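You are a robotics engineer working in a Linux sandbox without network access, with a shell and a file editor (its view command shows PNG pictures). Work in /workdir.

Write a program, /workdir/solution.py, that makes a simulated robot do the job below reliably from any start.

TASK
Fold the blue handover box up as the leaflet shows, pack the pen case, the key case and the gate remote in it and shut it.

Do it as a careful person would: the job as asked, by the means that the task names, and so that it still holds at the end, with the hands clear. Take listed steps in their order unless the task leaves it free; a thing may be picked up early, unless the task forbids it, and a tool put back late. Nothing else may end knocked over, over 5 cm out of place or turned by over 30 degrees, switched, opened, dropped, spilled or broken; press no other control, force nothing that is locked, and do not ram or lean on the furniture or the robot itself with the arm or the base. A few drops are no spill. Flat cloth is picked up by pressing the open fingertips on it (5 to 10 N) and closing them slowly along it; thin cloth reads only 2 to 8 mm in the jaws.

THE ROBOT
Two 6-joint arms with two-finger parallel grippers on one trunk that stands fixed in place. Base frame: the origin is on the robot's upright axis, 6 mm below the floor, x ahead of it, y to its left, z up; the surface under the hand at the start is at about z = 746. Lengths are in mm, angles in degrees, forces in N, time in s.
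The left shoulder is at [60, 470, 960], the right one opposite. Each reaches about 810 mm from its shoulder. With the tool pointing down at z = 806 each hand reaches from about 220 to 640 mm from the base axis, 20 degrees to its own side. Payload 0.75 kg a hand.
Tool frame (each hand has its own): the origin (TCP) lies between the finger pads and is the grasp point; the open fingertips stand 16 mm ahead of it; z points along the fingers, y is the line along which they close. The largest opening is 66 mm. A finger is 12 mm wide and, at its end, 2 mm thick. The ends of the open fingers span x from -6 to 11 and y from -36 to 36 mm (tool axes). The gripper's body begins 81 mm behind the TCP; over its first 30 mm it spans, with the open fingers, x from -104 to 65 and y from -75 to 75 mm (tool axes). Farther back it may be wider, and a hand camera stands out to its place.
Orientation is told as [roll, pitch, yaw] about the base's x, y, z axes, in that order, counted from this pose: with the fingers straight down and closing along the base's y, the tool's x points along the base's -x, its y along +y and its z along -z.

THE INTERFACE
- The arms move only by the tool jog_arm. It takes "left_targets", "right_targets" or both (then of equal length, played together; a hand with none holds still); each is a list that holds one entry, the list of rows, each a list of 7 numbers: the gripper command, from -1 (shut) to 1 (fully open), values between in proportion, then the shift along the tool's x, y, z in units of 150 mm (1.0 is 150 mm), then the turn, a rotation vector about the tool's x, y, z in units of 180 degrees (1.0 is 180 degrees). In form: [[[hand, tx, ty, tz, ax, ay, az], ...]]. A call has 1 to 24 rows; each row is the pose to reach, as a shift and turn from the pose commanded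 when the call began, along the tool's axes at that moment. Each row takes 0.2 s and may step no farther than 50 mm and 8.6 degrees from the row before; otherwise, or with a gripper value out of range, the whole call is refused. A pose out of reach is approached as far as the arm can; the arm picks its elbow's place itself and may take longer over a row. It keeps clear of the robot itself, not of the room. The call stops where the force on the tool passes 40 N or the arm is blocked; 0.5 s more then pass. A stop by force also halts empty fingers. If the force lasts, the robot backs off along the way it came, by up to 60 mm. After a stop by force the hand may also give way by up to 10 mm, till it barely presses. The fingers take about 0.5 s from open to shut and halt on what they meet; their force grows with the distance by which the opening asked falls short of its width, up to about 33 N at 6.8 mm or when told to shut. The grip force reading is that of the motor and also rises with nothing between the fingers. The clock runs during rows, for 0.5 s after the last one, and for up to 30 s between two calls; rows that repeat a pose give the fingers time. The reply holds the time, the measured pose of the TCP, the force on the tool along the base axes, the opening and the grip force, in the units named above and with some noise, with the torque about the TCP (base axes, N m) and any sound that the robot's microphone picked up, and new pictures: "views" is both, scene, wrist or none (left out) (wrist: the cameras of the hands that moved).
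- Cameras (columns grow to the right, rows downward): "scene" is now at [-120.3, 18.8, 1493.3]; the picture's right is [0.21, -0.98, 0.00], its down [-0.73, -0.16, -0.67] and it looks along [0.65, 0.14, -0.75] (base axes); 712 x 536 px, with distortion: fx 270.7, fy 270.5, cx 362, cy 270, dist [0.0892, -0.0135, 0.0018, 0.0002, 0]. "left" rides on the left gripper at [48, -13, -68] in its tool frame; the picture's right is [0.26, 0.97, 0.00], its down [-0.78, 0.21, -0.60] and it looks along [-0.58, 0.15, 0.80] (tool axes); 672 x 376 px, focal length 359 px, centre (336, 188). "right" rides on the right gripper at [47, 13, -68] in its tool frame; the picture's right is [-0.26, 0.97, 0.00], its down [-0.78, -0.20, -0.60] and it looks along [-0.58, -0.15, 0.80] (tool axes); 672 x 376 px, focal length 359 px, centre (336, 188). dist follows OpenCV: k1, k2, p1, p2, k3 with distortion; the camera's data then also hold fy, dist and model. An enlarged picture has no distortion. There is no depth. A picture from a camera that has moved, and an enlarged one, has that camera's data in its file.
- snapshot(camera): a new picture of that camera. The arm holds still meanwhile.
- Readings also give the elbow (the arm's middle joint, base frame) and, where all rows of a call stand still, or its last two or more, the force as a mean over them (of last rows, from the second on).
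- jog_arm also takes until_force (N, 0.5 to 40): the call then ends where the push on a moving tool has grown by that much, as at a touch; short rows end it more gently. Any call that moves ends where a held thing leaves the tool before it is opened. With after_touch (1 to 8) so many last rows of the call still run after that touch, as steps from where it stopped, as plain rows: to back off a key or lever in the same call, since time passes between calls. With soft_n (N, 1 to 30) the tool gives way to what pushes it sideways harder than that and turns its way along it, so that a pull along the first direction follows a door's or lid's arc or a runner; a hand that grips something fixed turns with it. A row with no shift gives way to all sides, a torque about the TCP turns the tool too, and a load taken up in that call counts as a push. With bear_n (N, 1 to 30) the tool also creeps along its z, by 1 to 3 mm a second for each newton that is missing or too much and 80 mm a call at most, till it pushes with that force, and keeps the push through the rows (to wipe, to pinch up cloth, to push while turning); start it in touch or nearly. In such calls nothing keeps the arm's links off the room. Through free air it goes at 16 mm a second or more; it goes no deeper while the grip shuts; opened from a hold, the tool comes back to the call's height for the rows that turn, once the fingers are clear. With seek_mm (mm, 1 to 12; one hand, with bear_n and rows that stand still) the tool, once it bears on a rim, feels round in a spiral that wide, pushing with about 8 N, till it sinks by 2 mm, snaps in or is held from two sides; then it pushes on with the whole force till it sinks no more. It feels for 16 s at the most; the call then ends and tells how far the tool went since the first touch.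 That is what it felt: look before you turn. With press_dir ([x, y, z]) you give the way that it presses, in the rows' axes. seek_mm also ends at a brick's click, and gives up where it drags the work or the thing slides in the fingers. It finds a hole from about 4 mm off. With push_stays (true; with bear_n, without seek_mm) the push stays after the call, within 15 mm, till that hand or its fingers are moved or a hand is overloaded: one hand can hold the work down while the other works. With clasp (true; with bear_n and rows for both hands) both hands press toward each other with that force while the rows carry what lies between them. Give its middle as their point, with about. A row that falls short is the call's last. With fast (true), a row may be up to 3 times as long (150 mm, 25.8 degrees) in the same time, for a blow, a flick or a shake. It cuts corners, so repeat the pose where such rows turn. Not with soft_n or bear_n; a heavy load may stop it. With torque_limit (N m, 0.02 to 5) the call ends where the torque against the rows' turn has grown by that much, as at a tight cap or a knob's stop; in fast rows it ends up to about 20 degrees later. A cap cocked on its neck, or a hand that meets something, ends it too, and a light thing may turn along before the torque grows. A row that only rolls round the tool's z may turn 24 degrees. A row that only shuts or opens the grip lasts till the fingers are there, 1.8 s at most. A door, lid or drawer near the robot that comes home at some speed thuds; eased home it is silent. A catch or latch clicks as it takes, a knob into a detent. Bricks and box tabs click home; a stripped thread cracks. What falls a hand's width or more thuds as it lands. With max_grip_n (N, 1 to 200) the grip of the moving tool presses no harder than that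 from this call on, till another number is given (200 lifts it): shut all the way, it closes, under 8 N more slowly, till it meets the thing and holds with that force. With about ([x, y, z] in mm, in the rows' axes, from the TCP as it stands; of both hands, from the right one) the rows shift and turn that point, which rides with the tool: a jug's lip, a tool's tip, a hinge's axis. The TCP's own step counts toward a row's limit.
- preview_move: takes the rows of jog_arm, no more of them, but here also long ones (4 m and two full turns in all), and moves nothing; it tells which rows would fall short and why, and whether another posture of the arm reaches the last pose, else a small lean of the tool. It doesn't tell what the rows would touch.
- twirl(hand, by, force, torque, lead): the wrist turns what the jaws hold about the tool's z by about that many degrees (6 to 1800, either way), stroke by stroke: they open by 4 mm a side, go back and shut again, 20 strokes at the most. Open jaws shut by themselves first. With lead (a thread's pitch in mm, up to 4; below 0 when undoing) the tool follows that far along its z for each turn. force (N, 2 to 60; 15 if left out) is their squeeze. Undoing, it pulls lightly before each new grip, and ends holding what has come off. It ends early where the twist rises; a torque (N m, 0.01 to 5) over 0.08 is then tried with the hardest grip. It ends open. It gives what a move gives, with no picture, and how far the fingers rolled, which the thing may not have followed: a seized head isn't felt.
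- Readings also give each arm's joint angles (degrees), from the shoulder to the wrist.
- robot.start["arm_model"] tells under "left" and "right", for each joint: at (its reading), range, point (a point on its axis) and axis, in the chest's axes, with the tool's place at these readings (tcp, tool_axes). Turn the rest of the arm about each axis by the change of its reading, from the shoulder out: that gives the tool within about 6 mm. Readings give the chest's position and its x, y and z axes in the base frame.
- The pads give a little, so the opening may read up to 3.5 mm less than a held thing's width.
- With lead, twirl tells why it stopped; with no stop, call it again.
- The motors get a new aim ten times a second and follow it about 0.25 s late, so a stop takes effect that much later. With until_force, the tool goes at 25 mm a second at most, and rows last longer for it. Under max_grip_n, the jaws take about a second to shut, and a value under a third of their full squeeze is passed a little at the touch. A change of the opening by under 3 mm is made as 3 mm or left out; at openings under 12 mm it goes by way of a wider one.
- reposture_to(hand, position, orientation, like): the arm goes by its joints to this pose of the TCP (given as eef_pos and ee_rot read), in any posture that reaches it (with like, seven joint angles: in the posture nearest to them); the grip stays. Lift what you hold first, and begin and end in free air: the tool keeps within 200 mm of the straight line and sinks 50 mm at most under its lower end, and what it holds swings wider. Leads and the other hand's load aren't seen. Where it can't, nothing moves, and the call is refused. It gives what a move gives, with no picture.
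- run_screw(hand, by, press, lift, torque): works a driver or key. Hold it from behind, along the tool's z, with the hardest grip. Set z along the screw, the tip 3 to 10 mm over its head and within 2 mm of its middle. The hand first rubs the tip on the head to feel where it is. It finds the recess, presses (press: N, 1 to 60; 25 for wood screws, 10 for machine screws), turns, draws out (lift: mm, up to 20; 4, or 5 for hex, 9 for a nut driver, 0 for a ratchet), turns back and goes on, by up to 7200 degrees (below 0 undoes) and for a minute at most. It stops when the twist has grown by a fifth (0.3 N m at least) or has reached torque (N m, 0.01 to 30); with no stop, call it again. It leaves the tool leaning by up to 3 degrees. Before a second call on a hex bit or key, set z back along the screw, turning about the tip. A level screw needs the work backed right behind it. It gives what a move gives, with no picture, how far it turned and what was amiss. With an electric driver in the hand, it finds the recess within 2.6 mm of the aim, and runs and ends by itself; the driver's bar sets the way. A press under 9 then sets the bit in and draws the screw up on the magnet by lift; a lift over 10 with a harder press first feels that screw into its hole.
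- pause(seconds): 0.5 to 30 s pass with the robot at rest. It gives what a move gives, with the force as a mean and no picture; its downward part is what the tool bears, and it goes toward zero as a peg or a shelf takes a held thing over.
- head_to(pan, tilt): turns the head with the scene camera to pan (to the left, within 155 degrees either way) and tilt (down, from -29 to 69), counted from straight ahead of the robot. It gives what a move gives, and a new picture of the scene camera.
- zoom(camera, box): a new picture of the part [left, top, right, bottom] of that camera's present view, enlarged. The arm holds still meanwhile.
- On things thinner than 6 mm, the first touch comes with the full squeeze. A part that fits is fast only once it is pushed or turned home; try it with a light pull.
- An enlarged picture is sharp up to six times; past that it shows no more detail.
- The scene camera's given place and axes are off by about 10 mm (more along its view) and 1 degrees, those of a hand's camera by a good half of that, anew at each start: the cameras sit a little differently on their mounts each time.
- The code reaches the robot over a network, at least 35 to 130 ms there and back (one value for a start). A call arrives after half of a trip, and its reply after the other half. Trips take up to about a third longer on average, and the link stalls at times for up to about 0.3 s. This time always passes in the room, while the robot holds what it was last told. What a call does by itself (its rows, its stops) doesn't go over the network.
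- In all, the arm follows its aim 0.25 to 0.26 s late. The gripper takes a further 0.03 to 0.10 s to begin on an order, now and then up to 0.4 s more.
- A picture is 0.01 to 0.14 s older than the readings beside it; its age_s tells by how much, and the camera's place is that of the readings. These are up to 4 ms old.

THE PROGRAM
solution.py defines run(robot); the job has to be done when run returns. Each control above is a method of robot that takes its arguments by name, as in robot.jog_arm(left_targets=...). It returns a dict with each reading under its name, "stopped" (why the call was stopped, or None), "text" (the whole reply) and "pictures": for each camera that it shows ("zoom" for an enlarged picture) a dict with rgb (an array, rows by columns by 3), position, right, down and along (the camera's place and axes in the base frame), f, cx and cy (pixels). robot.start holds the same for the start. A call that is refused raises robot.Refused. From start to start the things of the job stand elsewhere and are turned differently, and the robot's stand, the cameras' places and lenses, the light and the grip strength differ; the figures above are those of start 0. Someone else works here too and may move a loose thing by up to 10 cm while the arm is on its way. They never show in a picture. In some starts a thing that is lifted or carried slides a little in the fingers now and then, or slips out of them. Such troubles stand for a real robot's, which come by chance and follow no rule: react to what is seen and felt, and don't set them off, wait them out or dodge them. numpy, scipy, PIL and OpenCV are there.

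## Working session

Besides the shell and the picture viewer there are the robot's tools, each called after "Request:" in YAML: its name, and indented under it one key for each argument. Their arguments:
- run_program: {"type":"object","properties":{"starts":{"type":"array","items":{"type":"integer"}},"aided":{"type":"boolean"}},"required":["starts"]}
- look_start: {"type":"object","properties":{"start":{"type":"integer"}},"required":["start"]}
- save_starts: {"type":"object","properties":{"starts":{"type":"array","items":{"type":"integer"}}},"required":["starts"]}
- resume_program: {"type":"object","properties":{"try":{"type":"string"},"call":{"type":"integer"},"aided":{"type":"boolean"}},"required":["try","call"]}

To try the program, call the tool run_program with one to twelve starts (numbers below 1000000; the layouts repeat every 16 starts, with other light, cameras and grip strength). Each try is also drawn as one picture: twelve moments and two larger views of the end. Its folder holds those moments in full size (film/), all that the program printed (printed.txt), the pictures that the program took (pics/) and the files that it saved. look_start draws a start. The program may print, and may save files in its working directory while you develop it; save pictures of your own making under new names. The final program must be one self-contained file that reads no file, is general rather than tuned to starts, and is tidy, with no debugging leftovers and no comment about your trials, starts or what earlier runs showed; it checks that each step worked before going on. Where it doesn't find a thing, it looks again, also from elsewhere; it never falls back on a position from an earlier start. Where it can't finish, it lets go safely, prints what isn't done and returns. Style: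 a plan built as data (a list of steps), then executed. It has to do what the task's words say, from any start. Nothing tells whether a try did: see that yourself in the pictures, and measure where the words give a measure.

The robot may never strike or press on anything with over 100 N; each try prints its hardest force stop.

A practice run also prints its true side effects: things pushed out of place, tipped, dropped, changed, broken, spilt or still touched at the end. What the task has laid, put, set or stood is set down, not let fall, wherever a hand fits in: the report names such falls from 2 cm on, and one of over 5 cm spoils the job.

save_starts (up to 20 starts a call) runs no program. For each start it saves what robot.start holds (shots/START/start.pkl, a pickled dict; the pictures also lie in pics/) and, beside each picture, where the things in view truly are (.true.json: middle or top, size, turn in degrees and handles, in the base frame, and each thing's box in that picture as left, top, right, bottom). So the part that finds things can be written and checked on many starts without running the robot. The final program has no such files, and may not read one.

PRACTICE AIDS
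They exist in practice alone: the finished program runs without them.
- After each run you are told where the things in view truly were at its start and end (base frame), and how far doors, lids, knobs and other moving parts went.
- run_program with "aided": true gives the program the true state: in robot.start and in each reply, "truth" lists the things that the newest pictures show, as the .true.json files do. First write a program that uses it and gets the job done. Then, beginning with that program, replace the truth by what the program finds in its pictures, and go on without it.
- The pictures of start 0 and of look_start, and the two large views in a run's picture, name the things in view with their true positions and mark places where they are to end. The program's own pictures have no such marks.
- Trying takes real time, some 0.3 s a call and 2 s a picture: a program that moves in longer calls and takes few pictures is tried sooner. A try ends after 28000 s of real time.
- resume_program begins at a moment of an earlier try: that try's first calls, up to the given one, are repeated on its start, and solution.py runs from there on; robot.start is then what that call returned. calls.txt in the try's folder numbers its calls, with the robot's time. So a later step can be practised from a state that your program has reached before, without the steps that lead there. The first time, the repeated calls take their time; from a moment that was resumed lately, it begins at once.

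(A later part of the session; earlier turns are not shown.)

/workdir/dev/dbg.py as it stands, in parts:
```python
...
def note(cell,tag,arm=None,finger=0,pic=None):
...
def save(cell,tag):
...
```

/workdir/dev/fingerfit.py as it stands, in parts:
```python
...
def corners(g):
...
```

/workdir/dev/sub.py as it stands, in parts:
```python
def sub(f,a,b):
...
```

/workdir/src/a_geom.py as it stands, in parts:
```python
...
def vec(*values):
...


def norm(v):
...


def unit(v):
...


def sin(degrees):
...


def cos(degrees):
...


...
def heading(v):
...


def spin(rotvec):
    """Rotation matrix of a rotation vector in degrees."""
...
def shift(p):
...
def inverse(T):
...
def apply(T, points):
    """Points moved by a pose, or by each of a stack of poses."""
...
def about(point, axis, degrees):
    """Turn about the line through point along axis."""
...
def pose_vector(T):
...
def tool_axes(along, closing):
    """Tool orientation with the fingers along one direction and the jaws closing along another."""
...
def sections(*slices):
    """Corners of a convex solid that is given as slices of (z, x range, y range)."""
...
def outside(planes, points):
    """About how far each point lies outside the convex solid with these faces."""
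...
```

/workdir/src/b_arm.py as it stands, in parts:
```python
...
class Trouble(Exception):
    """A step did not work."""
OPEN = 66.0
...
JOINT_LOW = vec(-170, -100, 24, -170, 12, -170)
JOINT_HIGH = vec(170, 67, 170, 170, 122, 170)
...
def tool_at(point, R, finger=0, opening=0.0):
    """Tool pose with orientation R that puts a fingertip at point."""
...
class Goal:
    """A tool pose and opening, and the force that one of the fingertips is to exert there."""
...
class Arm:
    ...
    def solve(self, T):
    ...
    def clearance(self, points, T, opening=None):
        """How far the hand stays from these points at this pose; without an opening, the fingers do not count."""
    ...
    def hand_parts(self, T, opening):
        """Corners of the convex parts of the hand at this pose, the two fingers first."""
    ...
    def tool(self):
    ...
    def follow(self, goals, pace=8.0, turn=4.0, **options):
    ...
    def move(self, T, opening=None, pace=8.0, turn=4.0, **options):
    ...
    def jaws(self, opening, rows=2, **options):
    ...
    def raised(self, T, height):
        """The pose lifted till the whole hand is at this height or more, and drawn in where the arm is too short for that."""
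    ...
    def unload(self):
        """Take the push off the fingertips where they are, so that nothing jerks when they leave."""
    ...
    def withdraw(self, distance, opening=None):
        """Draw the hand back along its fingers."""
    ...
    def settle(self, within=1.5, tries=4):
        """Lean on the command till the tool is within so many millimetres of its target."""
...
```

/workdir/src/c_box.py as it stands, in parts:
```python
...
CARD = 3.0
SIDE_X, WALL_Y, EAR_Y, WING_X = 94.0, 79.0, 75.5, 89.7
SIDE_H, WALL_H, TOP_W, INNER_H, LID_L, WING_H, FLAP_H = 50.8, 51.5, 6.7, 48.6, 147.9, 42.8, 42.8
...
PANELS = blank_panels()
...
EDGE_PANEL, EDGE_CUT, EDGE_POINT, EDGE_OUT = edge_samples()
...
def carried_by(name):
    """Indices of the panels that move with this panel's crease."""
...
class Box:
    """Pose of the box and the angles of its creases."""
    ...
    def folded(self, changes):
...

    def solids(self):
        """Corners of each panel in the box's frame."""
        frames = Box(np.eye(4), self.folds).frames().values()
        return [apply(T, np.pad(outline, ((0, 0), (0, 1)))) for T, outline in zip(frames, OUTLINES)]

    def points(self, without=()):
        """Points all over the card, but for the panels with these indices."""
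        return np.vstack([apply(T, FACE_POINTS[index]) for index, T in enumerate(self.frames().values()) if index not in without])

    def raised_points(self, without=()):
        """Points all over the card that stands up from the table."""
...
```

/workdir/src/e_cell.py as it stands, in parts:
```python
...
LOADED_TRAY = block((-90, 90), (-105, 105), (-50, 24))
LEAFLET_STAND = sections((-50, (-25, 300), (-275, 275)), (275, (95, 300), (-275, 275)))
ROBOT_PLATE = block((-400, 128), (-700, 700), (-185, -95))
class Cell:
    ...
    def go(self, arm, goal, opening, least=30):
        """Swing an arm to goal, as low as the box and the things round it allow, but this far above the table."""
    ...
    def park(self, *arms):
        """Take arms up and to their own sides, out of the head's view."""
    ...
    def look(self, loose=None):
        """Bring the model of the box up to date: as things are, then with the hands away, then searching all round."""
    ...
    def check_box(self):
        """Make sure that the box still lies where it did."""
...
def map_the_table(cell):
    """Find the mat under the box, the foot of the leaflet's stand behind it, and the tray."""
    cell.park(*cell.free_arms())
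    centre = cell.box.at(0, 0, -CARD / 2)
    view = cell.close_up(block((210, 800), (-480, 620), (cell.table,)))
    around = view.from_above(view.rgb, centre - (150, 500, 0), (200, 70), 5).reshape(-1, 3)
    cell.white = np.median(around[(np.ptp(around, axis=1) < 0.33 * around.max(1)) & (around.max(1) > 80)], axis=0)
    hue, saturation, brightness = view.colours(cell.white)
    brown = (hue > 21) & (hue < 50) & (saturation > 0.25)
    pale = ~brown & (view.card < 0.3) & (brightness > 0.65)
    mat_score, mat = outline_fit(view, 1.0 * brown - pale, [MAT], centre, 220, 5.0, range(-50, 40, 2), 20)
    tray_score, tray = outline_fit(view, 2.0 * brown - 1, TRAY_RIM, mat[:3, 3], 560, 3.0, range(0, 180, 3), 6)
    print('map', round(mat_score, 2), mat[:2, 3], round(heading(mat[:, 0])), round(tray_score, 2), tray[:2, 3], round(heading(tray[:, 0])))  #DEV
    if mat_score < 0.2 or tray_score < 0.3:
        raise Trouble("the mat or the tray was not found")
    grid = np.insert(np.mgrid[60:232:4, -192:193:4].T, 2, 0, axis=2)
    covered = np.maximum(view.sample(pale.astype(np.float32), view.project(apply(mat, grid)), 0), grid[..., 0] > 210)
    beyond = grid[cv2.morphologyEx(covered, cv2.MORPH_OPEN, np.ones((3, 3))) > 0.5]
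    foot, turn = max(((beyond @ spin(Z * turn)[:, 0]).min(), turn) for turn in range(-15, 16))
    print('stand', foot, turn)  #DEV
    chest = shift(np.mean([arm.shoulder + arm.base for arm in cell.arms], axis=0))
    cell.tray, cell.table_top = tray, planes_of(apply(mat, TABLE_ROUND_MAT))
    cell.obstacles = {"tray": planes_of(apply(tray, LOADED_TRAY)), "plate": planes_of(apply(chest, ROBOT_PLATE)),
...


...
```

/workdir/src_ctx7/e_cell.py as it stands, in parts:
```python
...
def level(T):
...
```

View /workdir/start0/pics/000_scene.png

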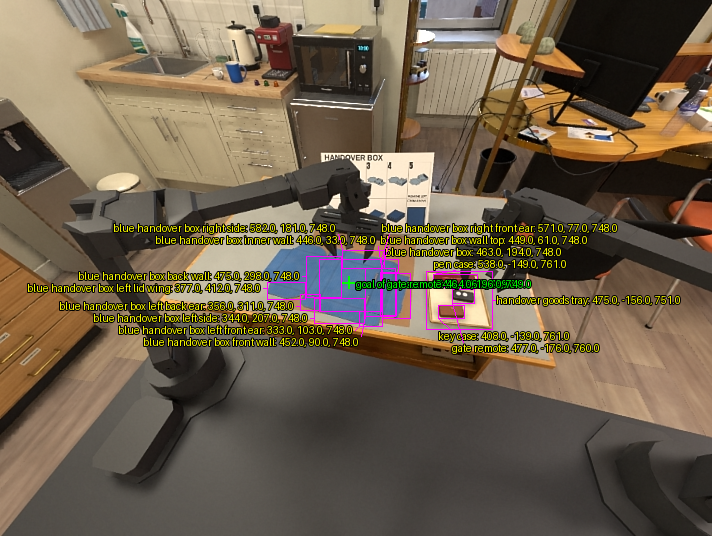

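```bash
cd /workdir && cp -r src src_ctx8 && cp src/f_fold.py /tmp/f_old.py && rm src/f_fold.py && bash dev/ed.sh <<'E'
sub('e_cell.py','sections((-50, (-25, 300), (-275, 275)), (275, (95, 300), (-275, 275)))','sections((-50, (-25, 300), (-320, 320)), (275, (95, 300), (-320, 320)))')
sub('e_cell.py','mat_score < 0.2','mat_score < 0.1')
sub('c_box.py','''    def solids(self):''','''    def crease(self, name, along=0.0):
        """Frame at a crease, in the box's frame: on the parent panel's inner face, x toward that panel, y along the crease."""
        parent, point, axis, _ = PANELS[name]
        flat = pose(np.stack([np.cross(axis, Z), axis, Z], axis=1), vec(*point, CARD / 2) + np.abs(axis) * along)
        return inverse(self.T) @ self.frames()[parent] @ flat

    def solids(self):''')
E
cat > src/f_stroke.py <<'E'


# ---------------------------------------------------------------- strokes and holds

MOST_STRAIN = 20.0


class Stance:
    """A way to hold the hand in a frame: the jaws close along its x, and the hand leans along its y by pitch.

    A key is (x, z, roll, opening, press, push): where the inner fingertip is, how far the hand is rolled over
    toward x, the jaws' opening, and the forces down and along x, which may be left out."""

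    def __init__(self, frame, pitch=0.0, inner=1, twist=0.0):
        self.frame, self.pitch, self.inner, self.twist = frame, pitch, inner, twist

    def moved(self, T):
        return Stance(T @ self.frame, self.pitch, self.inner, self.twist)

    def pose(self, x, z, roll, opening, *forces):
        R = spin(Y * roll) @ spin(X * self.pitch * (1 + self.twist * roll / 45)) @ tool_axes(-Z, X * self.inner)
        low_corner = 5 * R[:, 0] * np.sign(self.pitch) * self.inner
        return self.frame @ tool_at(vec(x, 0, z + 1.7 * max(0.0, sin(roll))) + low_corner, R, self.inner, opening)

    def path(self, *keys, spacing=3.01):
        """Goals from the first key through the others, close enough to follow in straight lines."""
        keys, goals = [np.pad(key, (0, 6 - len(key))) for key in keys], []
        for a, b in zip(keys, keys[1:]):
            for key in np.linspace(a, b, 2 + int(np.abs(b - a).max() / spacing))[1:]:
                goals.append(Goal(self.pose(*key), key[3], self.frame[:3, :3] @ vec(key[5], 0, -key[4]), self.inner))
        return goals

    def tip(self, arm):
        return apply(inverse(self.frame), arm.tip(self.inner))

    def roll(self, arm):
        closing = self.frame[:3, :3].T @ arm.tool[:3, 1] * self.inner
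        return heading(vec(closing[0], -closing[2]))


def astride(angle, reach, opening):
    """Key with the jaws astride a panel that stands at this angle, and their tips this far from its crease."""
    return -reach * cos(angle) + opening / 2 * sin(angle), reach * sin(angle) + opening / 2 * cos(angle) - CARD / 2, angle - 90, opening


def shortfall(margin):
    return np.maximum(0, 10 - margin) ** 2 / 10


class Stroke:
    """A hand's motion through keys at the box, and the stances in which it may be made.

    The first pitch is preferred, and so is a distance from the shoulder within radii.
    The hand comes in along its fingers from back millimetres off."""

    def __init__(self, cell, arm, frames, keys, pitches=(0,), inners=(1, -1), twists=(0,), radii=(0, 999), back=0):
        self.cell, self.arm, self.keys, self.radii, self.back = cell, arm, keys, radii, shift(-Z * back)
        self.stances = [Stance(*choice) for choice in itertools.product(frames, pitches, inners, twists)]
        self.poses = np.array([[way.pose(*keys[0]) @ self.back] + [way.pose(*key) for key in keys] for way in self.stances])
        outline = np.vstack([part[:8] for part in arm.hand_parts(np.eye(4), keys[0][3])])
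        self.corners = apply(self.poses[:, [0, len(keys) // 2, -1]], outline).reshape(len(self.stances), -1, 3)
        self.bias = np.array([abs(way.pitch - pitches[0]) / 40 for way in self.stances])

    def strains(self, places):
        """How awkward each stance is with the box at each of these places."""
        poses = places[:, None, None] @ self.poses
        q = self.arm.solve(poses)
        margin = np.minimum(np.minimum(q - JOINT_LOW, JOINT_HIGH - q).min(-1), 0.3 * (q[..., 2] - JOINT_LOW[2])).min(-1)
        radius = np.hypot(*(poses[:, :, 1, :2, 3] - self.arm.shoulder[:2]).T).T
        strain = self.bias + shortfall(margin) + ((radius - np.clip(radius, *self.radii)) / 25) ** 2
        strain += 100 * (np.abs(np.diff(q, axis=2)) > 120).any((2, 3))
        place, way = np.nonzero(strain < MOST_STRAIN)
        strain[place, way] += shortfall(self.cell.room(apply(places[place], self.corners[way])) - 5)
        return strain

    def easiest(self):
        strains = self.strains(self.cell.box.T[None])[0]
        if strains.min() > MOST_STRAIN:
            raise Trouble(f"the {self.arm.side} hand cannot get at the box")
        return np.argmin(strains + 0.002 * np.abs(self.arm.solve(self.cell.box.T @ self.poses[:, 0]) - self.arm.aim).sum(1))

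    def begin(self, way=None):
        """Bring the hand to the first key, and return its stance in the room."""
        way = self.easiest() if way is None else way
        stance = self.stances[way].moved(self.cell.box.T)
        print('  stroke', self.arm.side, stance.pitch, stance.inner, stance.twist, self.strains(self.cell.box.T[None])[0, way].round(1))  #DEV
        approach(self.cell, self.arm, stance.pose(*self.keys[0]), self.keys[0][3], self.back)
        return stance


def approach(cell, arm, T, opening, back=np.eye(4)):
    """Bring a hand to a pose at the box; after a long way, see first that the box is still there."""
    if arm.astray or norm(pose_vector(inverse(T) @ arm.target)) > 25:
        cell.go(arm, arm.raised(T @ back, cell.table + 62), opening)
        if not cell.hold:
            cell.check_box()
    arm.move(T, opening)
    arm.settle()


class Hold:
    """A hand's hold on the box: a grip on a wall, or shut fingertips pressed on the floor."""

    def __init__(self, stroke, way=None):
        self.cell, self.arm, self.stroke, self.opening = stroke.cell, stroke.arm, stroke, stroke.keys[0][3]
        self.way = stroke.easiest() if way is None else way
        self.arm.follow(stroke.begin(self.way).path(*stroke.keys))
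        self.cell.hold, self.down = self, self.arm.target
        if self.opening:
            clamp(self.arm)

    def carry(self, places):
        grip = inverse(self.cell.box.T) @ self.down
        self.down = places[-1] @ grip
        if self.opening:
            goals = [Goal(shift(Z * 4) @ T @ grip, 0) for T in places] + [Goal(self.down, 0)]
        else:
            goals = [Goal(T @ grip, 0, 2 * unit((T - last)[:3, 3]) - 10 * Z) for last, T in zip(places, places[1:])]
        self.arm.follow(goals)
        self.arm.settle(3)
        self.cell.box.T = places[-1]

    def lift(self, height, tilt):
        self.arm.move(shift(Z * height) @ about(self.arm.tip(), self.cell.box.T[:3, 0], tilt) @ self.down, pace=5, turn=1)

    def press(self, force):
        self.arm.follow([Goal(self.down, 0, force)] * 3, pace=4, turn=1)

    def release(self):
        self.cell.hold = None
        self.arm.unload()
        if self.opening:
            self.arm.jaws(self.opening, 3)
            self.arm.withdraw(60)
        else:
            self.arm.follow([Goal(shift(Z * height) @ self.arm.target, 0) for height in (2, 5, 10, 65)])


def clamp(arm):
    arm.jaws(0, 4, max_grip_n=200)
    note(CELL[0], 'clamp', arm)  #DEV
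    if not 1 < arm.opening < 12:
        raise Trouble(f"the {arm.side} hand missed the card")


def floor_press(cell):
    keys = [(44, 8, -30, 0), (44, 2, -30, 0), (44, 0, -30, 0), (44, 0, -30, 0, 10)]
    return Stroke(cell, cell.left, [cell.box.crease("back", 10)], keys, (0, -15, 15))


def side_grip(cell):
    angle = cell.box.folds["side", -1]
    return Stroke(cell, cell.left, [cell.box.crease(("side", -1), -10)], [astride(angle, 72, 36), astride(angle, 23, 36)], (-20, -5, -32))


def front_grip(cell):
    return Stroke(cell, cell.right, [cell.box.crease("front", -10)], [(17.5, 62, 0, 28), (17.5, 14, 0, 28)], (-30, -20, -40, -48), (1,))


# Places of the box are searched on a grid of x, y and yaw; a step of it counts as much as this strain.
GRID_STEP = vec(15, 15, 10)
STEP_COST = 0.15 * np.linalg.norm(np.mgrid[-1:2, -1:2, -1:2], axis=0)


def places_around(T, turns):
    """Grid of poses with this one in its middle."""
    x, y, yaw = (np.mgrid[-13:14, -20:21, -turns:turns + 1].T * GRID_STEP).T
    places = np.zeros(x.shape + (4, 4)) + [T @ pose(spin(Z * turn)) for turn in yaw[0, 0]]
    places[..., :2, 3] += np.stack([x, y], axis=-1)
    return places


def travel_costs(passable):
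    """Cost of the cheapest way from the middle of a grid to each of its cells."""
    costs = np.full(passable.shape, np.inf)
    costs.flat[costs.size // 2] = 0 if passable.flat[costs.size // 2] else np.inf
    while True:
        spread = np.where(passable, grey_erosion(costs, structure=-STEP_COST, mode="nearest"), np.inf)
        if (spread == costs).all():
            return costs
        costs = spread


def cheapest_way(costs, end):
    """The cells from the middle of a grid to this one."""
    padded, cells = np.pad(costs, 1, constant_values=np.inf), [end]
    while costs[cells[0]] > 0:
        around = padded[tuple(slice(i, i + 3) for i in cells[0])] + 0.99 * STEP_COST
        cells.insert(0, tuple(np.add(cells[0], np.unravel_index(around.argmin(), around.shape)) - 1))
    return tuple(np.transpose(cells))


def plan_move(cell, grip, strokes, bound):
    """The grip's stance and the places along the way to where strain and travel add up to least, if that is under bound."""
    grid = places_around(cell.box.T, 20 if grip.keys[0][3] else 0)
    places, middle = grid.reshape(-1, 4, 4), grid[..., 0, 0].size // 2
    overhang = outside(cell.table_top, apply(places, cell.box.solids()[0])).max(1)
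    chosen = np.flatnonzero(overhang <= max(0, overhang[middle]))
    room = np.full(len(places), -99.0)
    room[chosen] = cell.room(apply(places[chosen], cell.box.rim()[::9]))
    chosen = np.flatnonzero(room >= min(12, room[middle] - 1))
    gripping = np.full((len(places), len(grip.stances)), np.inf)
    gripping[chosen] = grip.strains(places[chosen])
    ways = [cell.hold.way] if cell.hold else range(len(grip.stances))
    costs = [travel_costs(gripping[:, way].reshape(grid.shape[:3]) < max(8, min(MOST_STRAIN, gripping[middle, way] + 1))) for way in ways]
    totals = np.array([cost.ravel() + gripping[:, way] + gripping[middle, way] / 2 for way, cost in zip(ways, costs)]) + shortfall(room - 10)
    order, best = np.argsort(totals.min(0)), None
    for chosen in np.array_split(order, len(order) // 400):
        sums = totals[:, chosen].min(0)
        if sums[0] >= bound:
            break
        sums += sum(stroke.strains(places[chosen]).min(1) for stroke in strokes)
        if sums.min() < bound:
            bound, best = sums.min(), chosen[sums.argmin()]
    if best is None:
        return None, []
    index = totals[:, best].argmin()
    print('  plan', round(bound, 1), places[best][:2, 3].round(), round(heading(places[best][:, 0])), [round(float(s.strains(places[[best]]).min()), 1) for s in (grip, *strokes)])  #DEV
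    return ways[index], grid[cheapest_way(costs[index], np.unravel_index(best, grid.shape[:3]))]


def hold_for(cell, grip, *strokes):
    """Take hold of the box by this grip, and bring it to where these strokes come easily."""
    way, places = plan_move(cell, cell.hold.stroke if cell.hold else grip, strokes, 3 * MOST_STRAIN)
    hold = cell.hold or Hold(grip, way)
    if len(places) > 1:
        hold.carry(places)
    cell.look()
    return hold


def place_for(cell, grip, *strokes):
    """Leave the box lying free where these strokes come easily. Returns whether a hand had to be laid on it."""
    strain = sum(stroke.strains(cell.box.T[None]).min() for stroke in strokes)
    if strain > 1:
        way, places = plan_move(cell, cell.hold.stroke if cell.hold else grip, strokes, strain + (2 if cell.hold else -0.7))
        if len(places) > 1:
            (cell.hold or Hold(grip, way)).carry(places)
    if not cell.hold:
        return False
    cell.hold.release()
    cell.look()
    return True
E
cat > src/g_fold.py <<'E'


# ---------------------------------------------------------------- folding

PRESS = 29.0


def set_down(arm, stance, x, height, roll, opening):
    """Lower the inner fingertip onto the card and press it. Returns the stance at the height felt."""
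    arm.follow(stance.path((x, height, roll, opening), (x, 8, roll, opening), spacing=6) + stance.path(
        *[(x, z, roll, opening) for z in (8, 4, 2, 0)], (x, 0, roll, opening, 18)))
    note(CELL[0], f'pressed {stance.roll(arm):.1f}', arm, stance.inner)  #DEV
    if stance.tip(arm)[2] > 9:
        raise Trouble("a finger came down on raised card")
    return stance.moved(shift(Z * np.clip(stance.tip(arm)[2], -4, 4)))


def pinch_up(arm, stance, x, dip, wide, span, roll, turn, wait):
    """Press the floor with one finger, pinch the side's edge with the other and roll it up."""
    dip += np.clip(dip - stance.roll(arm), -1, 2)
    closing = stance.path((x, 0, dip, wide, PRESS), (x, 0, dip, span + x, PRESS))
    for goal in closing:
        goal.opening = span - 3.5
    arm.follow(stance.path((x, 0, dip, wide, 18), (x, 0, dip, wide, PRESS)) + closing, max_grip_n=15)
    note(CELL[0], f'pinched {stance.roll(arm):.1f}', arm, stance.inner)  #DEV
    rolling = stance.path((x, 0, dip, arm.opening, PRESS, 3.5), (x, 0, roll, arm.opening, PRESS - roll / 6, 3))
    for goal in rolling:
        goal.opening = arm.grip
    arm.follow(rolling, turn=turn)
    arm.hold(wait)
    note(CELL[0], f'held {stance.roll(arm):.1f}', arm, stance.inner)  #DEV
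    arm.follow(stance.path((x, 0, roll, arm.opening, 20), (x, 0, roll, arm.opening, 8), (x, 0, roll - 9, wide, 2), (x, 3, 0, wide), (x, 8, 0, wide)))


def crease_over(arm, stance, x, wide):
    """Press the floor with one finger, shut the jaws on the raised side and bend it past upright."""
    arm.follow(stance.path((x, 0, 0, wide, 15), (x, 0, 0, 0, 15)), max_grip_n=200)
    note(CELL[0], 'shut', arm, stance.inner)  #DEV
    if arm.opening < 5:
        arm.follow(stance.path((x, 0, 0, 0, 15), (x, 0, 48, 0, 10)), turn=2.5)
        arm.hold(9)
        note(CELL[0], f'over {stance.roll(arm):.1f}', arm, stance.inner)  #DEV
        arm.follow(stance.path((x, 0, 48, 0, 10), (x, 0, 0, x, 3)))
    arm.follow(stance.path((x, 0, 0, x, 3), (x, 0, -3, x + 18), (x + 4, 12, -3, x + 26)))
    arm.move(shift(Z * 55) @ arm.target, pace=12)


def raise_side(cell, s):
    """Work a side up in stages, since the card takes a set only by and by."""
    name, arm = ("side", s), cell.left
    for count in range(12):
        rest = max(0.0, cell.angle(name, -3, 99))
        if rest > 71:
            return
        span = SIDE_H * (cos(rest) - 0.09 * sin(rest))
        x, dip, wide = 5, -115 / span * (rest < 6), min(OPEN, span + (13 if rest < 32 else 19))
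        stroke = Stroke(cell, arm, [cell.box.crease(name)], [(x, 8, dip, wide)] + [(x, 0, roll, 40) for roll in (16, 32, 48)], radii=(390, 490))
        place_for(cell, floor_press(cell), stroke)
        stance = set_down(arm, stroke.begin(), *stroke.keys[0])
        if rest >= 32:
            crease_over(arm, stance, x, wide)
        else:
            pinch_up(arm, stance, x, dip, wide, span, *((47, 3, 6) if rest > 7 else (25, 1.5, 5) if count % 2 else (16, 1, 8)))
    raise Trouble("the side does not stay up")


def sweep_ear(cell, arm, name, most):
    """Stand one finger on the floor, and close and turn the jaws so that the other one brings the ear to it."""
    rest, card, others = cell.box.folds[name], cell.box.raised_points(), cell.box.raised_points(carried_by(name))
    hinge = vec(name[1] * SIDE_X, PANELS[name][1][1], CARD / 2)
    along, inward = -Y * np.sign(hinge[1]), -X * name[1]

    def stance(angle, end, radius, finger):
        closing, anchor = along * sin(angle) + inward * cos(angle), hinge + radius * (inward * sin(end) - along * cos(end))
        return Stance(cell.box.T @ pose(np.stack([closing, np.cross(Z, closing), Z], axis=1), anchor), inner=finger)

    def merit(plan):
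        start, end, radius, finger = plan
        poses = [stance(angle, *plan[1:]).pose(0, 0, 4, OPEN) for angle in (start, end)]
        room = min(7, arm.clearance(card, poses[0], OPEN)) + min(0, arm.clearance(others, poses[1] @ shift(Y * finger * 31.5), 3)) / 8
        room += min(15, *[cell.room(np.vstack(arm.hand_parts(T, OPEN))) for T in poses])
        margin = min(15, *map(arm.margin, poses)) - 99 * (np.abs(arm.solve(poses[0]) - arm.solve(poses[1])).max() > 180)
        from_hinge = radius * cos(end - rest) + OPEN * sin(start - rest)
        return (min(end, rest + 95) + 12 * room + 2 * margin - 3 * max(0, abs(from_hinge - 30) - 12)
                + 0.3 * radius - 0.01 * np.abs(arm.solve(poses[0]) - arm.aim).sum())

    start, *plan = max(itertools.product(rest + np.arange(0, 30, 7), range(most, 69, -10), (40, 45, 50), (1, -1)), key=merit)
    first = stance(start, *plan)
    print('  ear plan', round(start), plan, round(arm.clearance(card, first.pose(0, 0, 4, OPEN), OPEN), 1))  #DEV
    approach(cell, arm, first.pose(0, 62, 4, OPEN), OPEN)
    hinge[2] += (set_down(arm, first, 0, 62, 4, OPEN).frame - first.frame)[2, 3]
    sweep = [(stance(angle, *plan).pose(0, 0, 4, wide), wide) for angle, wide in np.linspace((start, OPEN), (plan[0], 3), 19)]
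    arm.follow([Goal(T, wide, -Z * 18, first.inner) for T, wide in sweep], max_grip_n=200)
    arm.hold(8)
    note(cell, 'swept', arm, first.inner)  #DEV
    arm.follow([Goal(T, wide, -Z * 8, first.inner) for T, wide in sweep[::-1][:15]], turn=6)
    arm.move(shift(Z * 65) @ arm.target, pace=12)


def turn_ear_in(cell, name, least, most):
    for _ in range(5):
        cell.look({("side", name[1]): (60, 99), name: (-9, 120)})
        if cell.box.folds[name] > least:
            return
        corner = cell.box.crease(("side", name[1]), 0.8 * PANELS[name][1][1])
        place_for(cell, floor_press(cell), Stroke(cell, cell.left, [corner], [(35, 0, 0, OPEN)], radii=(330, 520)))
        sweep_ear(cell, cell.left, name, most)
    raise Trouble("the ear does not stay in")


def beneath(angle, reach):
    """Key with the lower finger of the open, leaning hand under a panel that stands at this angle."""
    return -reach * cos(angle) + OPEN * cos(45), max(6, reach * sin(angle)) + OPEN * sin(45), -45, OPEN


def sweep_up(cell, arm, name, along, length, end, grip, lift):
    """One hand lifts the box, so that the other gets a finger under this panel and can swing it up."""
    reach = length - 22
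    keys = [beneath(0, length + 13), beneath(0, reach + 4), beneath(1000 / reach, reach)]
    keys += [beneath(angle, reach) for angle in range(20, end + 1, 10)]
    stroke = Stroke(cell, arm, [cell.box.crease(name, along)], keys, (0, 10, -10, 20, -20))
    hold = hold_for(cell, grip, stroke)
    stance = stroke.begin()
    hold.lift(*lift)
    arm.follow(stance.path(*keys[:3]))
    hold.press(-8 * Z)
    note(cell, 'under', arm, -stance.inner)  #DEV
    arm.follow(stance.path(*keys[2:], spacing=length / 38))
    arm.hold(8)
    note(cell, 'up', arm, -stance.inner)  #DEV
    arm.follow(stance.path(*keys[:4:-1], beneath(35, length + 22), spacing=length / 25))
    hold.press(0 * Z)


def raise_front(cell):
    for _ in range(4):
        if cell.angle("front", -3, 75) > 22:
            return
        sweep_up(cell, cell.right, "front", -55, 110, 70, side_grip(cell), (30, 0))
    raise Trouble("the front wall does not stay up")


def tucking(angle, roll, press):
    """Key with one finger outside the front wall and the other on the inner wall, which is bent down by this angle."""
    x, z = vec(4, 53) + 40 * vec(cos(angle), -sin(angle)) + CARD / 2 * vec(sin(angle), cos(angle))
    return x, z, roll, (x + 2.5) / cos(roll), press


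# The jaws bend the two creases of the wall's top, each in turn, against the floor.
BENDING = [(-62, 50, -45, 35), (-52, 33, -45, 18), (-55, 26, -38, 0), (-58, 8, -20, 0), (-48, 26, -30, 20),
           (-42, 22, -35, 14), (-44, 18, -35, 0), (-47, 6, -18, 0), (-47, 1, -5, 0), (-47, 1, 3, 0)]
UNBENDING = [BENDING[-1], (-45, 3, -15, 8), (-42, 20, -20, 22), (-50, 80, -25, 36), (-95, 85, -35, 10)]
# One finger pushes the front wall upright, while the other takes the inner wall over and down.
ROLLING = [(-90, 46, -35, 10), (-66, 46, -35, 20, 0, 2), (-50, 56, -35, 40, 1, 3), (-32, 62, -38, 55, 2.5, 3.5),
           (-6, 63, -42, 62, 3.5, 4), (13, 63, -42, 62, 4, 4), (13, 63, -42, 45, 2, 4.5), (37, 68, -42, 55, 3, 4),
           (42, 52, -28, 51, 16, 1), tucking(20, -20, 17), tucking(35, -15, 13), tucking(55, -8, 9),
           tucking(75, -3, 5), tucking(88, 0, 4)]
FRONT_CREASES = {"front": (0, 99), "top": (0, 99), "inner": (0, 120)}


def seat_tabs(arm, stance):
    """Squeeze the doubled wall and work it down till its tabs click into the slots, then press its top level."""
    clicks = arm.clicks
    for _ in range(4):
        clamp(arm)
        arm.hold(3)
        T, tip = arm.tool, arm.tip()
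        for press in (8, 14, 20):
            arm.follow([Goal(about(tip, T[:3, 1], rock) @ T, 0, -Z * press) for rock in (0, 8, -8, 8, -8, 0)])
            note(CELL[0], f'rocked {press}', arm)  #DEV
        arm.unload()
        arm.jaws(22, 3)
        if arm.clicks > clicks:
            break
        arm.move(stance.pose(14.5, 18, 0, 22))
        arm.settle(2)
    arm.move(stance.pose(14.5, 64, 0, 22))
    arm.move(stance.pose(7, 62, 0, 0), 0)
    arm.settle(1)
    arm.follow(stance.path((7, 62, 0, 0), (7, 54, 0, 0), (7, 53.5, 0, 0, 24), spacing=2))
    arm.hold(4)
    note(CELL[0], 'top', arm)  #DEV
    arm.unload()
    arm.move(stance.pose(7, 70, 0, 0))


def roll_over(cell):
    """The left hand holds the floor down, while the right rolls the inner wall over the front ears."""
    arm, box, anchor = cell.right, cell.box, floor_press(cell)
    entry = (*astride(box.folds["front"], 118, 45)[:2], -45, 45)
    bending = Stroke(cell, arm, [box.crease("front", -5)], [entry] + BENDING, (-25, -15, -33, -40))
    rolling = Stroke(cell, arm, [box.crease("front", -20)], ROLLING, (-25, -15, -35, -42), (1,), (1, 1.35, 0.65))
    place_for(cell, side_grip(cell), anchor, bending, rolling)
    Hold(anchor).press(-26 * Z - 5 * cell.box.T[:3, 1])
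    cell.look()
    if box.folds["top"] + box.folds["inner"] < 40:
        stance = bending.begin()
        for keys, wait in ((bending.keys[:5], 1), (bending.keys[4:], 9)):
            arm.follow(stance.path(*keys, spacing=2.5), max_grip_n=200)
            arm.hold(wait)
            note(cell, 'bent', arm, stance.inner)  #DEV
        arm.follow(stance.path(*UNBENDING, spacing=4))
        cell.box = cell.box.folded({"top": 48, "inner": 20})
        cell.look({"front": (0, 60), "top": (0, 90)})
    save(cell, 'bent')  #DEV
    stance = rolling.begin()
    for keys in (ROLLING[:6], ROLLING[5:9], ROLLING[8:]):
        arm.follow(stance.path(*keys, spacing=2.5), max_grip_n=200)
        note(cell, 'rolled', arm, stance.inner)  #DEV
    seat_tabs(arm, stance)
    cell.park(arm)
    cell.hold.release()


def lock_front(cell):
    square = dict.fromkeys([*FRONT_CREASES, *itertools.product(("side", "front ear"), (-1, 1))], 90)
    for _ in range(3):
        roll_over(cell)
        cell.box = cell.box.folded(square)
        if cell.angle("front", 30, 99) > 84:
            cell.box = cell.box.folded(square)
            return
    raise Trouble("the front wall does not lock")


def raise_back(cell):
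    for _ in range(4):
        cell.look({"back": (-3, 75), "lid": (-6, 60)})
        if cell.box.folds["back"] > 30:
            return
        sweep_up(cell, cell.left, "back", 0, 242, 90, front_grip(cell), (20, 2))
    raise Trouble("the back wall does not stay up")


def turning_stroke(cell, name, along, reach, end, pitches, back):
    rest = cell.box.folds[name]
    keys = [astride(rest, reach, 36)] + [astride(angle, reach, 0) for angle in np.linspace(rest, end, 10)]
    return Stroke(cell, cell.left, [cell.box.crease(name, along)], keys, pitches, back=back)


def turn_panel(stroke, reach, sprung):
    """Grip a panel, bend it about its crease, and let go of it at the angle to which it will spring back."""
    arm, stance = stroke.arm, stroke.begin()
    clamp(arm)
    arm.follow(stance.path(*stroke.keys[1:], spacing=5.1), turn=5.5)
    arm.hold(8)
    note(CELL[0], 'turned', arm)  #DEV
    arm.follow(stance.path(*[astride(angle, reach, 0) for angle in np.linspace(stroke.keys[-1][2] + 90, sprung, 13)], spacing=6), turn=6)
    arm.jaws(26, 3)
    arm.withdraw(-1.6 * stroke.back[2, 3])


def fold_wing(cell, s):
    """Bend a wing in by its end, then squeeze it toward the lid till it rests square to it."""
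    name, arm, gap = ("wing", s), cell.left, 22
    for _ in range(6):
        cell.look({"back": (21, 66), name: (-6, 111)})
        if cell.box.folds[name] > 86:
            return
        if cell.box.folds[name] < 62:
            stroke = turning_stroke(cell, name, 240, 25, 135, (s * 70, s * 60, s * 78), 60)
            hold_for(cell, front_grip(cell), stroke)
            turn_panel(stroke, 25, 75)
        else:
            keys = [(x, z, -90, opening) for x, z, opening in (
                (-33, 32, 38), (20, 33, 38), (41, gap - 3, gap), (41, 39, 44), (41, 53, 58), (25, 53, 58))]
            stroke = Stroke(cell, arm, [cell.box.crease(name, 240)], keys, (s * 75, s * 67), back=60)
            hold_for(cell, front_grip(cell), stroke)
            stance = stroke.begin()
            arm.follow(stance.path(*keys[:3], spacing=4))
            arm.hold(8)
            note(cell, 'squeezed', arm)  #DEV
            arm.follow(stance.path(*keys[2:], spacing=6))
            arm.withdraw(95)
            gap -= 3
    raise Trouble("the wing does not stay in")


FLAP_REST = 63.0


def fold_flap(cell):
    """Bend the flap so far that it goes into the box, yet springs against the front wall and holds the lid shut."""
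    end = 108.0
    for count in range(5):
        cell.look({"back": (21, 66), "flap": (-6, 105)})
        rest = cell.box.folds["flap"]
        if rest > FLAP_REST - 7:
            return
        end += min(15, FLAP_REST - rest) * (count > 0 and rest > 30)
        stroke = turning_stroke(cell, "flap", 0, 18, end, (0, 12, -12, 24, -24), 40)
        place_for(cell, front_grip(cell), stroke)
        cell.park(cell.right)
        turn_panel(stroke, 18, FLAP_REST)
    raise Trouble("the flap does not stay in")
E
bash dev/ed.sh <<'E'
sub('c_box.py','''    def points(self, without=()):''','''    def rim(self):
        """Points along the cut edges, in the box's frame."""
        frames = np.array(list(Box(np.eye(4), self.folds).frames().values()))[EDGE_PANEL]
        return apply(frames, EDGE_POINT[:, None])[EDGE_CUT, 0]

    def points(self, without=()):''')
E
for r in 060 080 081 078 079; do echo "## $r"; cut -c1-170 runs/${r}_start0/log.txt | tail -34; done
```

```text
## 060
[-11.6 -12.4  -9.   -6.1  -3.8  10. ]
[342 846s] k[-58   8 -20   0] tip [   0.4 -137.5   15.7] F [-3.4 -6.6  7.5] w 4.0 6.5 box[414, 93, 748],-4,t0 F=6.8 T=13.8 I=42.0
[343 848s] k[-48  26 -30  20] tip [  -2.2 -127.8   31.9] F [ 2.6  5.  -3.8] w 20.1 0.1 box[414, 93, 748],-4,t0 F=22.3 T=1.4 I=19.6
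[344 850s] k[-42  22 -35  14] tip [  -0.4 -122.6   27.2] F [0.3 2.3 0.9] w 14.2 0.0 box[414, 93, 748],-4,t0 F=25.0
[345 851s] k[-44  18 -35   0] tip [   0.2 -127.4   23.2] F [-12.  -17.5  12.6] w 3.3 32.7 box[414, 93, 748],-4,t0 F=21.9 T=20.9
[346 853s] k[-47   6 -18   0] tip [   0.2 -130.    11.7] F [ -4.8 -10.5   7.4] w 2.6 33.0 box[414, 93, 748],-4,t0 F=7.5 T=57.6 I=12.0
[347 854s] k[-47   1  -5   0] tip [   0.2 -129.5    6.2] F [ -4.6 -11.9   6. ] w 2.6 32.6 box[414, 93, 748],-4,t0 F=0.7 T=76.4
[349 865s] k[-47   1   3   0] tip [   0.  -129.     5.9] F [ -3.6 -12.5   6.6] w 2.3 33.2 box[414, 93, 748],-4,t0 T=84.7
[353] sync box[413, 93, 748],-4,t0 F=9.1 T=48.7 I=17.9
SAVED h at call 353
[ 11.3 -11.6  11.4 -11.1  13.7 -11.4   9.2 -10.2  14.5 -11.8   6.1 -11. ]
[356 888s] k[-66  46 -35  20] tip [ -23.6 -146.3   47.4] F [-3.6 -3.4  1.5] w 20.1 0.1 box[413, 92, 748],-3,t0 
[357 890s] k[-50  56 -35  40] tip [ -27.4 -126.3   59.4] F [-2.6 -5.1  2.4] w 39.6 0.1 box[413, 92, 748],-3,t0 F=23.6 T=54.5 I=19.9
[358 892s] k[-32  62 -38  55] tip [ -29.2 -108.6   64.9] F [-4.4 -4.7  2.4] w 55.4 0.1 box[413, 92, 748],-3,t0 F=30.1 T=64.5 I=23.9
[359 895s] k[ -6  63 -42  62] tip [-29.8 -84.1  63.7] F [-3.9 -4.9  2.7] w 61.1 0.0 box[413, 92, 748],-3,t0 F=42.1 T=76.0 I=27.6
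[360 897s] k[ 13  63 -42  62] tip [-29.8 -66.6  63.4] F [-3.  -6.   3.8] w 61.1 0.1 box[413, 92, 748],-3,t0 LF=92.6 RF=97.4 F=53.9 T=77.1
[361 899s] k[ 13  63 -42  45] tip [-29.7 -65.9  62.3] F [ -4.6 -10.    3.4] w 45.9 2.9 box[413, 92, 748],-3,t0 R=77.0 LF=94.3 RF=99.3 F=58.0 T=75.1 I=28.9
[362 901s] k[ 37  68 -42  55] tip [-28.4 -38.9  73.9] F [ -4.5 -10.6   3.1] w 55.8 1.6 box[413, 92, 748],-3,t0 LF=100.0 RF=103.5 F=90.8 T=46.1 I=19.7
[363 903s] k[ 42  52 -28  51] tip [-28.6 -38.5  52.7] F [-2.9 -5.1 12.2] w 51.2 2.8 box[413, 92, 748],-3,t0 L=84.6 R=84.8 RF=105.0 F=89.5 T=59.2 I=36.5
[364 904s] k[ 42.  41. -20.  47.] tip [-25.5 -49.   19.2] F [-4.4 -4.1  4.5] w 47.5 1.2 box[413, 92, 748],-3,t0 L=89.1 R=89.1 LF=89.5 RF=89.5 F=88.0 T=87.7 I=59.0
[365 906s] k[ 38.  31. -15.  42.] tip [-24.7 -47.9  19.4] F [-5.  -5.   3.3] w 42.9 1.4 box[413, 92, 748],-3,t0 T=89.6 I=55.5
[366 907s] k[28. 21. -8. 31.] tip [-23.9 -52.5  15.4] F [-3.4 -5.7  4.3] w 31.4 0.7 box[413, 92, 748],-3,t0 T=93.6 I=59.4
[367 909s] k[16. 15. -3. 18.] tip [-24.  -58.5  14. ] F [-4.8 -7.4  3.2] w 22.1 18.4 box[413, 92, 748],-3,t0 I=66.1
[368 911s] k[ 7. 13.  0.  9.] tip [-24.  -64.9  14.7] F [-4.6 -6.6  2.2] w 15.8 21.0 box[413, 92, 748],-3,t0 F=88.9 T=77.1 I=92.1
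[369 912s] clamp tip [-24.  -65.   14.7] F [-4.4 -7.   2.9] w 15.8 20.3 box[413, 92, 748],-3,t0 
SAVED f at call 369
[371 917s] open tip [-20.1 -65.6  10.9] F [-3.9 -7.6  1.4] w 25.4 0.1 box[413, 92, 748],-3,t0 T=69.6 I=108.8
box[413, 92, 748],-3,t0 L=88.3 R=88.3 LF=89.6 RF=89.6 LB=77.0 RB~80.8 F=89.8 T=69.6 I=108.8 B=0.0 lid=-0.0 flap~0.0 LW~0.1 RW=0.4
SAVED o at call 371
## 080
  TXT 486 left hand out of reach, approached as far as the arm can: row 5 (row 5: the arm would meet the other arm; short by 3.0 mm and 4.0 degrees)
[486 1234s] w90 tip [-102.1   50.8  160.6] F [-3.5  5.1 -0.3] w 0.0 23.7 box[414, 102, 748],-4,t0 
  TXT 487 left hand out of reach, approached as far as the arm can: row 1 (row 1: the arm would meet the other arm; short by 3.0 mm and 5.0 degrees)
[487 1234s] w135 tip [-102.1   50.7  160.7] F [-2.8  4.8 -1.1] w 0.0 23.7 box[414, 102, 748],-4,t0 
[489 1243s] held tip [-102.1   50.7  160.7] F [-2.6  5.4 -0.9] w 0.0 23.5 box[414, 102, 748],-4,t0 
[493] sync box[414, 102, 748],-4,t0 
SAVED v-1 at call 493
[np.float64(16.849200404388938), np.float64(18.69012699876265)]
[501 1268s] sq-10 tip [ 57.3 131.4 111. ] F [-5.6  0.1  0.7] w 38.0 0.1 box[414, 102, 748],-4,t0 B=34.9 lid=-0.9
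[502 1270s] sq10 tip [ 68.  112.5 114.2] F [-7.2  1.3  0.8] w 38.0 0.0 box[414, 102, 748],-4,t0 
[503 1272s] sq36 tip [ 81.   87.2 116.4] F [-8.4  2.4  1.6] w 38.0 0.1 box[414, 102, 748],-4,t0 
[506 1282s] squeezed tip [ 84.2  88.2 111.3] F [-2.1  0.2  1.7] w 22.1 0.0 box[414, 102, 748],-4,t0 
[509] sync box[414, 102, 748],-4,t0 
SAVED w-1 at call 509
[np.float64(7.817974352115229), np.float64(1.4265860151813001)]
  TXT 510 left hand out of reach, approached as far as the arm can: row 4 (row 4: the arm is stretched; short by 7.0 mm and 2.0 degrees)
[518 1302s] grip tip [-137.8  178.4  226.8] F [ 2.8 -1.1 -2.6] w 0.0 25.5 box[414, 102, 748],-4,t0 
[519 1304s] w45 tip [-113.   167.5  224.1] F [-5.   0.8  0.4] w 0.0 26.2 box[414, 102, 748],-4,t0 
  TXT 520 left hand out of reach, approached as far as the arm can: row 8 (row 8: joint 6 at its end (1 is at the shoulder); short by 2.0 mm and 6.0 degrees)
[520 1306s] w90 tip [-105.   151.1  226.4] F [-5.9  1.2  0.9] w 0.0 26.0 box[414, 102, 748],-4,t0 
  TXT 521 left hand out of reach, approached as far as the arm can: row 1 (row 1: joint 6 at its end (1 is at the shoulder); short by 1.0 mm and 5.0 degrees)
[521 1307s] w135 tip [-104.8  150.4  226.6] F [-4.3  1.   0.3] w 0.0 26.0 box[414, 102, 748],-4,t0 
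[523 1316s] held tip [-104.8  150.2  226.7] F [-4.9  0.6 -0.8] w 0.0 25.3 box[414, 102, 748],-4,t0 
[527] sync box[414, 102, 748],-4,t0 
SAVED v1 at call 527
[np.float64(10.23911718942901), np.float64(10.476854306696566)]
  TXT 528 left hand out of reach, approached as far as the arm can: row 3 (row 3: joint 5 at its end (1 is at the shoulder); short by 23.0 mm and 2.0 degrees)
[535 1337s] sq-10 tip [ 61.6  70.6 198.9] F [ 6.8 -0.6 -1. ] w 38.0 0.0 box[414, 102, 748],-4,t0 
[536 1339s] sq10 tip [ 59.7  74.1 185.3] F [ 3.4 -0.9  1. ] w 38.0 0.0 box[414, 102, 748],-4,t0 
[537 1341s] sq36 tip [ 55.   78.7 164.8] F [0.3 0.3 2.5] w 38.0 0.0 box[414, 102, 748],-4,t0 
[540 1351s] squeezed tip [ 62.1  68.4 153.8] F [-8.1  2.   1.7] w 22.1 0.1 box[414, 103, 748],-4,t0 
  TXT 542 left hand out of reach, approached as far as the arm can: row 11 (row 11: joint 2 at its end (1 is at the shoulder); short by 6.0 mm and 0.0 degrees)
[543] sync box[414, 103, 748],-4,t0 
SAVED w1 at call 543
## 081
[480] sync box[414, 102, 748],-4,t0 L=89.5 R=89.5 LF~89.6 RF~89.6 LB=86.0 RB=86.4 F=89.6 T=92.2 I=88.4 B=42.2 flap=1.4
[np.float64(2.526899779396132), np.float64(15.52905949944514)]
[485 1225s] grip tip [-118.5  197.1  108.2] F [-3.6 -0.4  0.9] w 1.7 32.7 box[414, 102, 748],-4,t0 
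[486 1228s] w45 tip [-109.6  183.7  123.9] F [-3.8  1.2 -1.6] w 2.0 33.1 box[414, 103, 748],-4,t0 lid=-1.0 LW=43.7
[487 1230s] w90 tip [-88.9 177.3 130.7] F [-3.8 -0.4 -0.5] w 1.7 32.9 box[414, 103, 748],-4,t0 LW=88.8
[488 1233s] w135 tip [-68.  183.2 124.4] F [-5.7  1.2  1.2] w 1.7 33.0 box[414, 103, 748],-4,t0 lid=0.6 flap=-7.5 LW=133.1
[490 1241s] held tip [-67.8 183.6 124. ] F [-4.6  0.9 -0.4] w 1.7 33.4 box[414, 103, 748],-4,t0 
[494] sync box[415, 103, 748],-4,t0 lid~-1.4 flap=-1.4 LW=75.6
SAVED v-1 at call 494
[np.float64(17.157619464052175), np.float64(19.01797643162672)]
[498 1260s] sq-10 tip [-100.9  189.6  116.4] F [-4.3 -0.6  0.8] w 38.0 0.0 box[415, 103, 748],-4,t0 LW=87.3
[499 1262s] sq10 tip [-83.2 188.  116.6] F [-5.7 -0.7  0.6] w 38.0 0.0 box[415, 103, 748],-4,t0 LW=111.3
[500 1264s] sq36 tip [-57.1 188.  116.2] F [-5.8 -0.   1.1] w 38.3 1.5 box[419, 102, 748],-6,t0 B=41.2 LW=123.5
  TXT 501 stopped in row 5 (left hand): the held thing left the tool; the commanded pose is now the measured one
[504 1276s] squeezed tip [-53.7 192.3 114. ] F [-0.6 -0.7  1.6] w 21.4 2.5 box[418, 103, 749],-5,t1 B=42.4 LW=152.1
[507] sync box[417, 103, 748],-5,t0 B=41.4 LW=90.6
SAVED w-1 at call 507
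[np.float64(2.5090544060488753), np.float64(4.0082915717624275)]
Traceback (most recent call last):
  File "solution.py", line 1012, in run
    try: f(robot)
         ~^^^^^^^
  File "solution.py", line 1057, in run
    a.swing(grip(0,i,60),36,cell.table+230);a.move(grip(0,i),36);a.settle(2);a.jaws(0,4,max_grip_n=200);note(cell,'grip',a,0,'shl')
    ~~~~~~~^^^^^^^^^^^^^^^^^^^^^^^^^^^^^^^^
  File "solution.py", line 386, in swing
    raise Trouble(f"the {self.side} arm did not get to its next pose")
<run_path>.Trouble: the left arm did not get to its next pose

## 078
[ 1.2  8.  10.7]
[680] sync box[414, 102, 748],-3,t0 I~90.0 lid=-1.0
SAVED x at call 680
[ -7.6  33.6  -5.9  30.5  -9.   29.7  -2.6  16.4 -10.   24.6]
[688 1816s] up tip [  0.8  52.  176.3] F [-4.7  2.7 -0.5] w 65.0 0.5 box[413, 102, 749],-3,t0 LB=90.0 RB=90.0 B=90.5 lid=11.6 flap=71.8
[695] sync box[413, 106, 748],-3,t0 LB=86.0 RB=86.3 T=89.3 B=40.3 lid=-0.4
box[413, 106, 748],-3,t0 L=89.3 R=89.3 LF~89.6 RF~89.5 LB=86.0 RB=86.3 F=89.4 T=89.3 I~90.0 B=40.3 lid=-0.4 flap=71.8 LW=91.9 RW=90.1
SAVED y at call 695
[-0.1 -7.3  3.  -5.1]
[701 1840s] stop tip [ -6.2 -75.9  55.1] F [ 0.3 -1.1 13.7] w 0.0 25.4 box[413, 106, 748],-3,t0 
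[706 1858s] 66 tip [ 4.5 18.9 90.2] F [-0.5 -1.9 17.4] w 0.0 25.1 box[413, 106, 748],-3,t0 LB=89.2 RB=89.2 B=83.8 lid=66.9 flap=60.7
  TXT 709 stopped in row 3 (left hand): the force on the tool passed its limit at 41 N (the readings are from after the stop); the commanded pose is now the measured one
[711 1868s] V tip [ 7.7 25.8 95. ] F [-1.1  1.4  4.6] w 65.3 0.0 box[414, 106, 748],-4,t0 B=90.5 lid=51.4 flap=59.8
SAVED z at call 711
ution.py", line 1070, in run
    b.follow([Goal(b.tool,0,-Z*8),Goal(b.tool,0)]);b.follow(sb.path((4,54,-38,0,0),(0,58,-42,0,0),(-30,60,-45,0,0),(-30,80,-45,0,0)));b.settle(1.5);note(cell,'ready',b,0,
                                                   ~~~~~~~~^^^^^^^^^^^^^^^^^^^^^^^^^^^^^^^^^^^^^^^^^^^^^^^^^^^^^^^^^^^^^^^^^^^^^^^^^^
  File "solution.py", line 355, in follow
    return self.play(self.steps_along(goals, pace, turn), **options)
                     ~~~~~~~~~~~~~~~~^^^^^^^^^^^^^^^^^^^
  File "solution.py", line 284, in steps_along
    raise Trouble(f"the {self.side} arm cannot reach its next pose")
<run_path>.Trouble: the right arm cannot reach its next pose

## 079
[712] sync box[414, 106, 748],-4,t0 
[713 1870s] gone tip [ 5.9 25.9 95.1] F [-0.3  0.3  0.6] w 65.7 0.1 box[414, 105, 748],-4,t0 
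[719 1877s] V tip [-1.7 33.2 72.7] F [ 3.2 -1.  -0.2] w 66.0 0.3 box[414, 105, 748],-4,t0 lid=66.1
[18.4 18.2 18.4 -6.7 -2.8 -2.9 -2.8 -3.7 -6.6 -4.  -4.2 -3.2 14.5 14.6 14.5 -7.7 18.3 18.2 18.2 -4.8 -0.8 -0.7 -0.9 -1.4 -1.  -0.6 -1.3 -0.1 14.7 14.8 14.8 -9.1]
[723 1884s] ready tip [   0.1 -114.6   86.6] F [0.8 0.1 2.4] w 0.0 25.2 box[414, 105, 748],-4,t0 
SAVED z1 at call 723
[725 1886s] push-10 tip [ -2.8 -85.7  89. ] F [-4.8 -4.6  1.5] w 0.0 25.9 box[414, 105, 748],-4,t0 flap=63.3
[727 1888s] push5 tip [ -7.9 -66.   89.1] F [-3.9 -6.   3.5] w 0.0 25.5 box[414, 105, 748],-4,t0 B=89.0 lid=67.6 flap=93.6
[729 1890s] push18 tip [ -9.3 -50.   88.4] F [-3.3 -7.1  1.9] w 0.0 25.7 box[416, 116, 748],-4,t0 B=85.6 lid=75.4 flap=97.1
SAVED z2 at call 729
[732 1893s] down70 tip [-13.1 -51.9  77.4] F [ 0.5 -2.2  3.5] w 0.0 25.8 box[415, 119, 748],-4,t0 lid=79.9 flap=92.6
[735 1896s] down74 tip [-12.5 -52.8  69.5] F [ 1.6 -2.2  2.7] w 0.0 25.6 box[415, 119, 748],-4,t0 B=86.7 lid=83.7
[738 1899s] down78 tip [-12.9 -53.3  62.1] F [ 0.4 -2.   2.6] w 0.0 25.7 box[415, 120, 748],-4,t0 lid=85.9 flap=91.5
[739 1902s] free tip [-1.9 32.9 60.9] F [-3.3  3.9  1.7] w 65.7 0.2 box[414, 118, 748],-4,t0 

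[742 1914s] held tip [-1.5 31.5 50.2] F [-2.3  0.6 22.3] w 66.0 1.2 box[414, 118, 748],-4,t0 B=87.7 lid=94.9 flap=84.8
SAVED z3 at call 742
[746 1926s] off tip [ -4.9  60.4 148.7] F [ 0.3 -0.5 -3.4] w 65.7 0.0 box[405, 134, 748],-3,t0 
[748] sync box[405, 134, 748],-3,t0 
box[405, 134, 748],-3,t0 L~89.2 R=89.7 LF=89.6 RF~89.5 LB=89.5 RB=89.5 F=89.4 T=89.3 I~89.9 B=87.7 lid=94.9 flap=84.8 LW=91.3 RW=89.6
```

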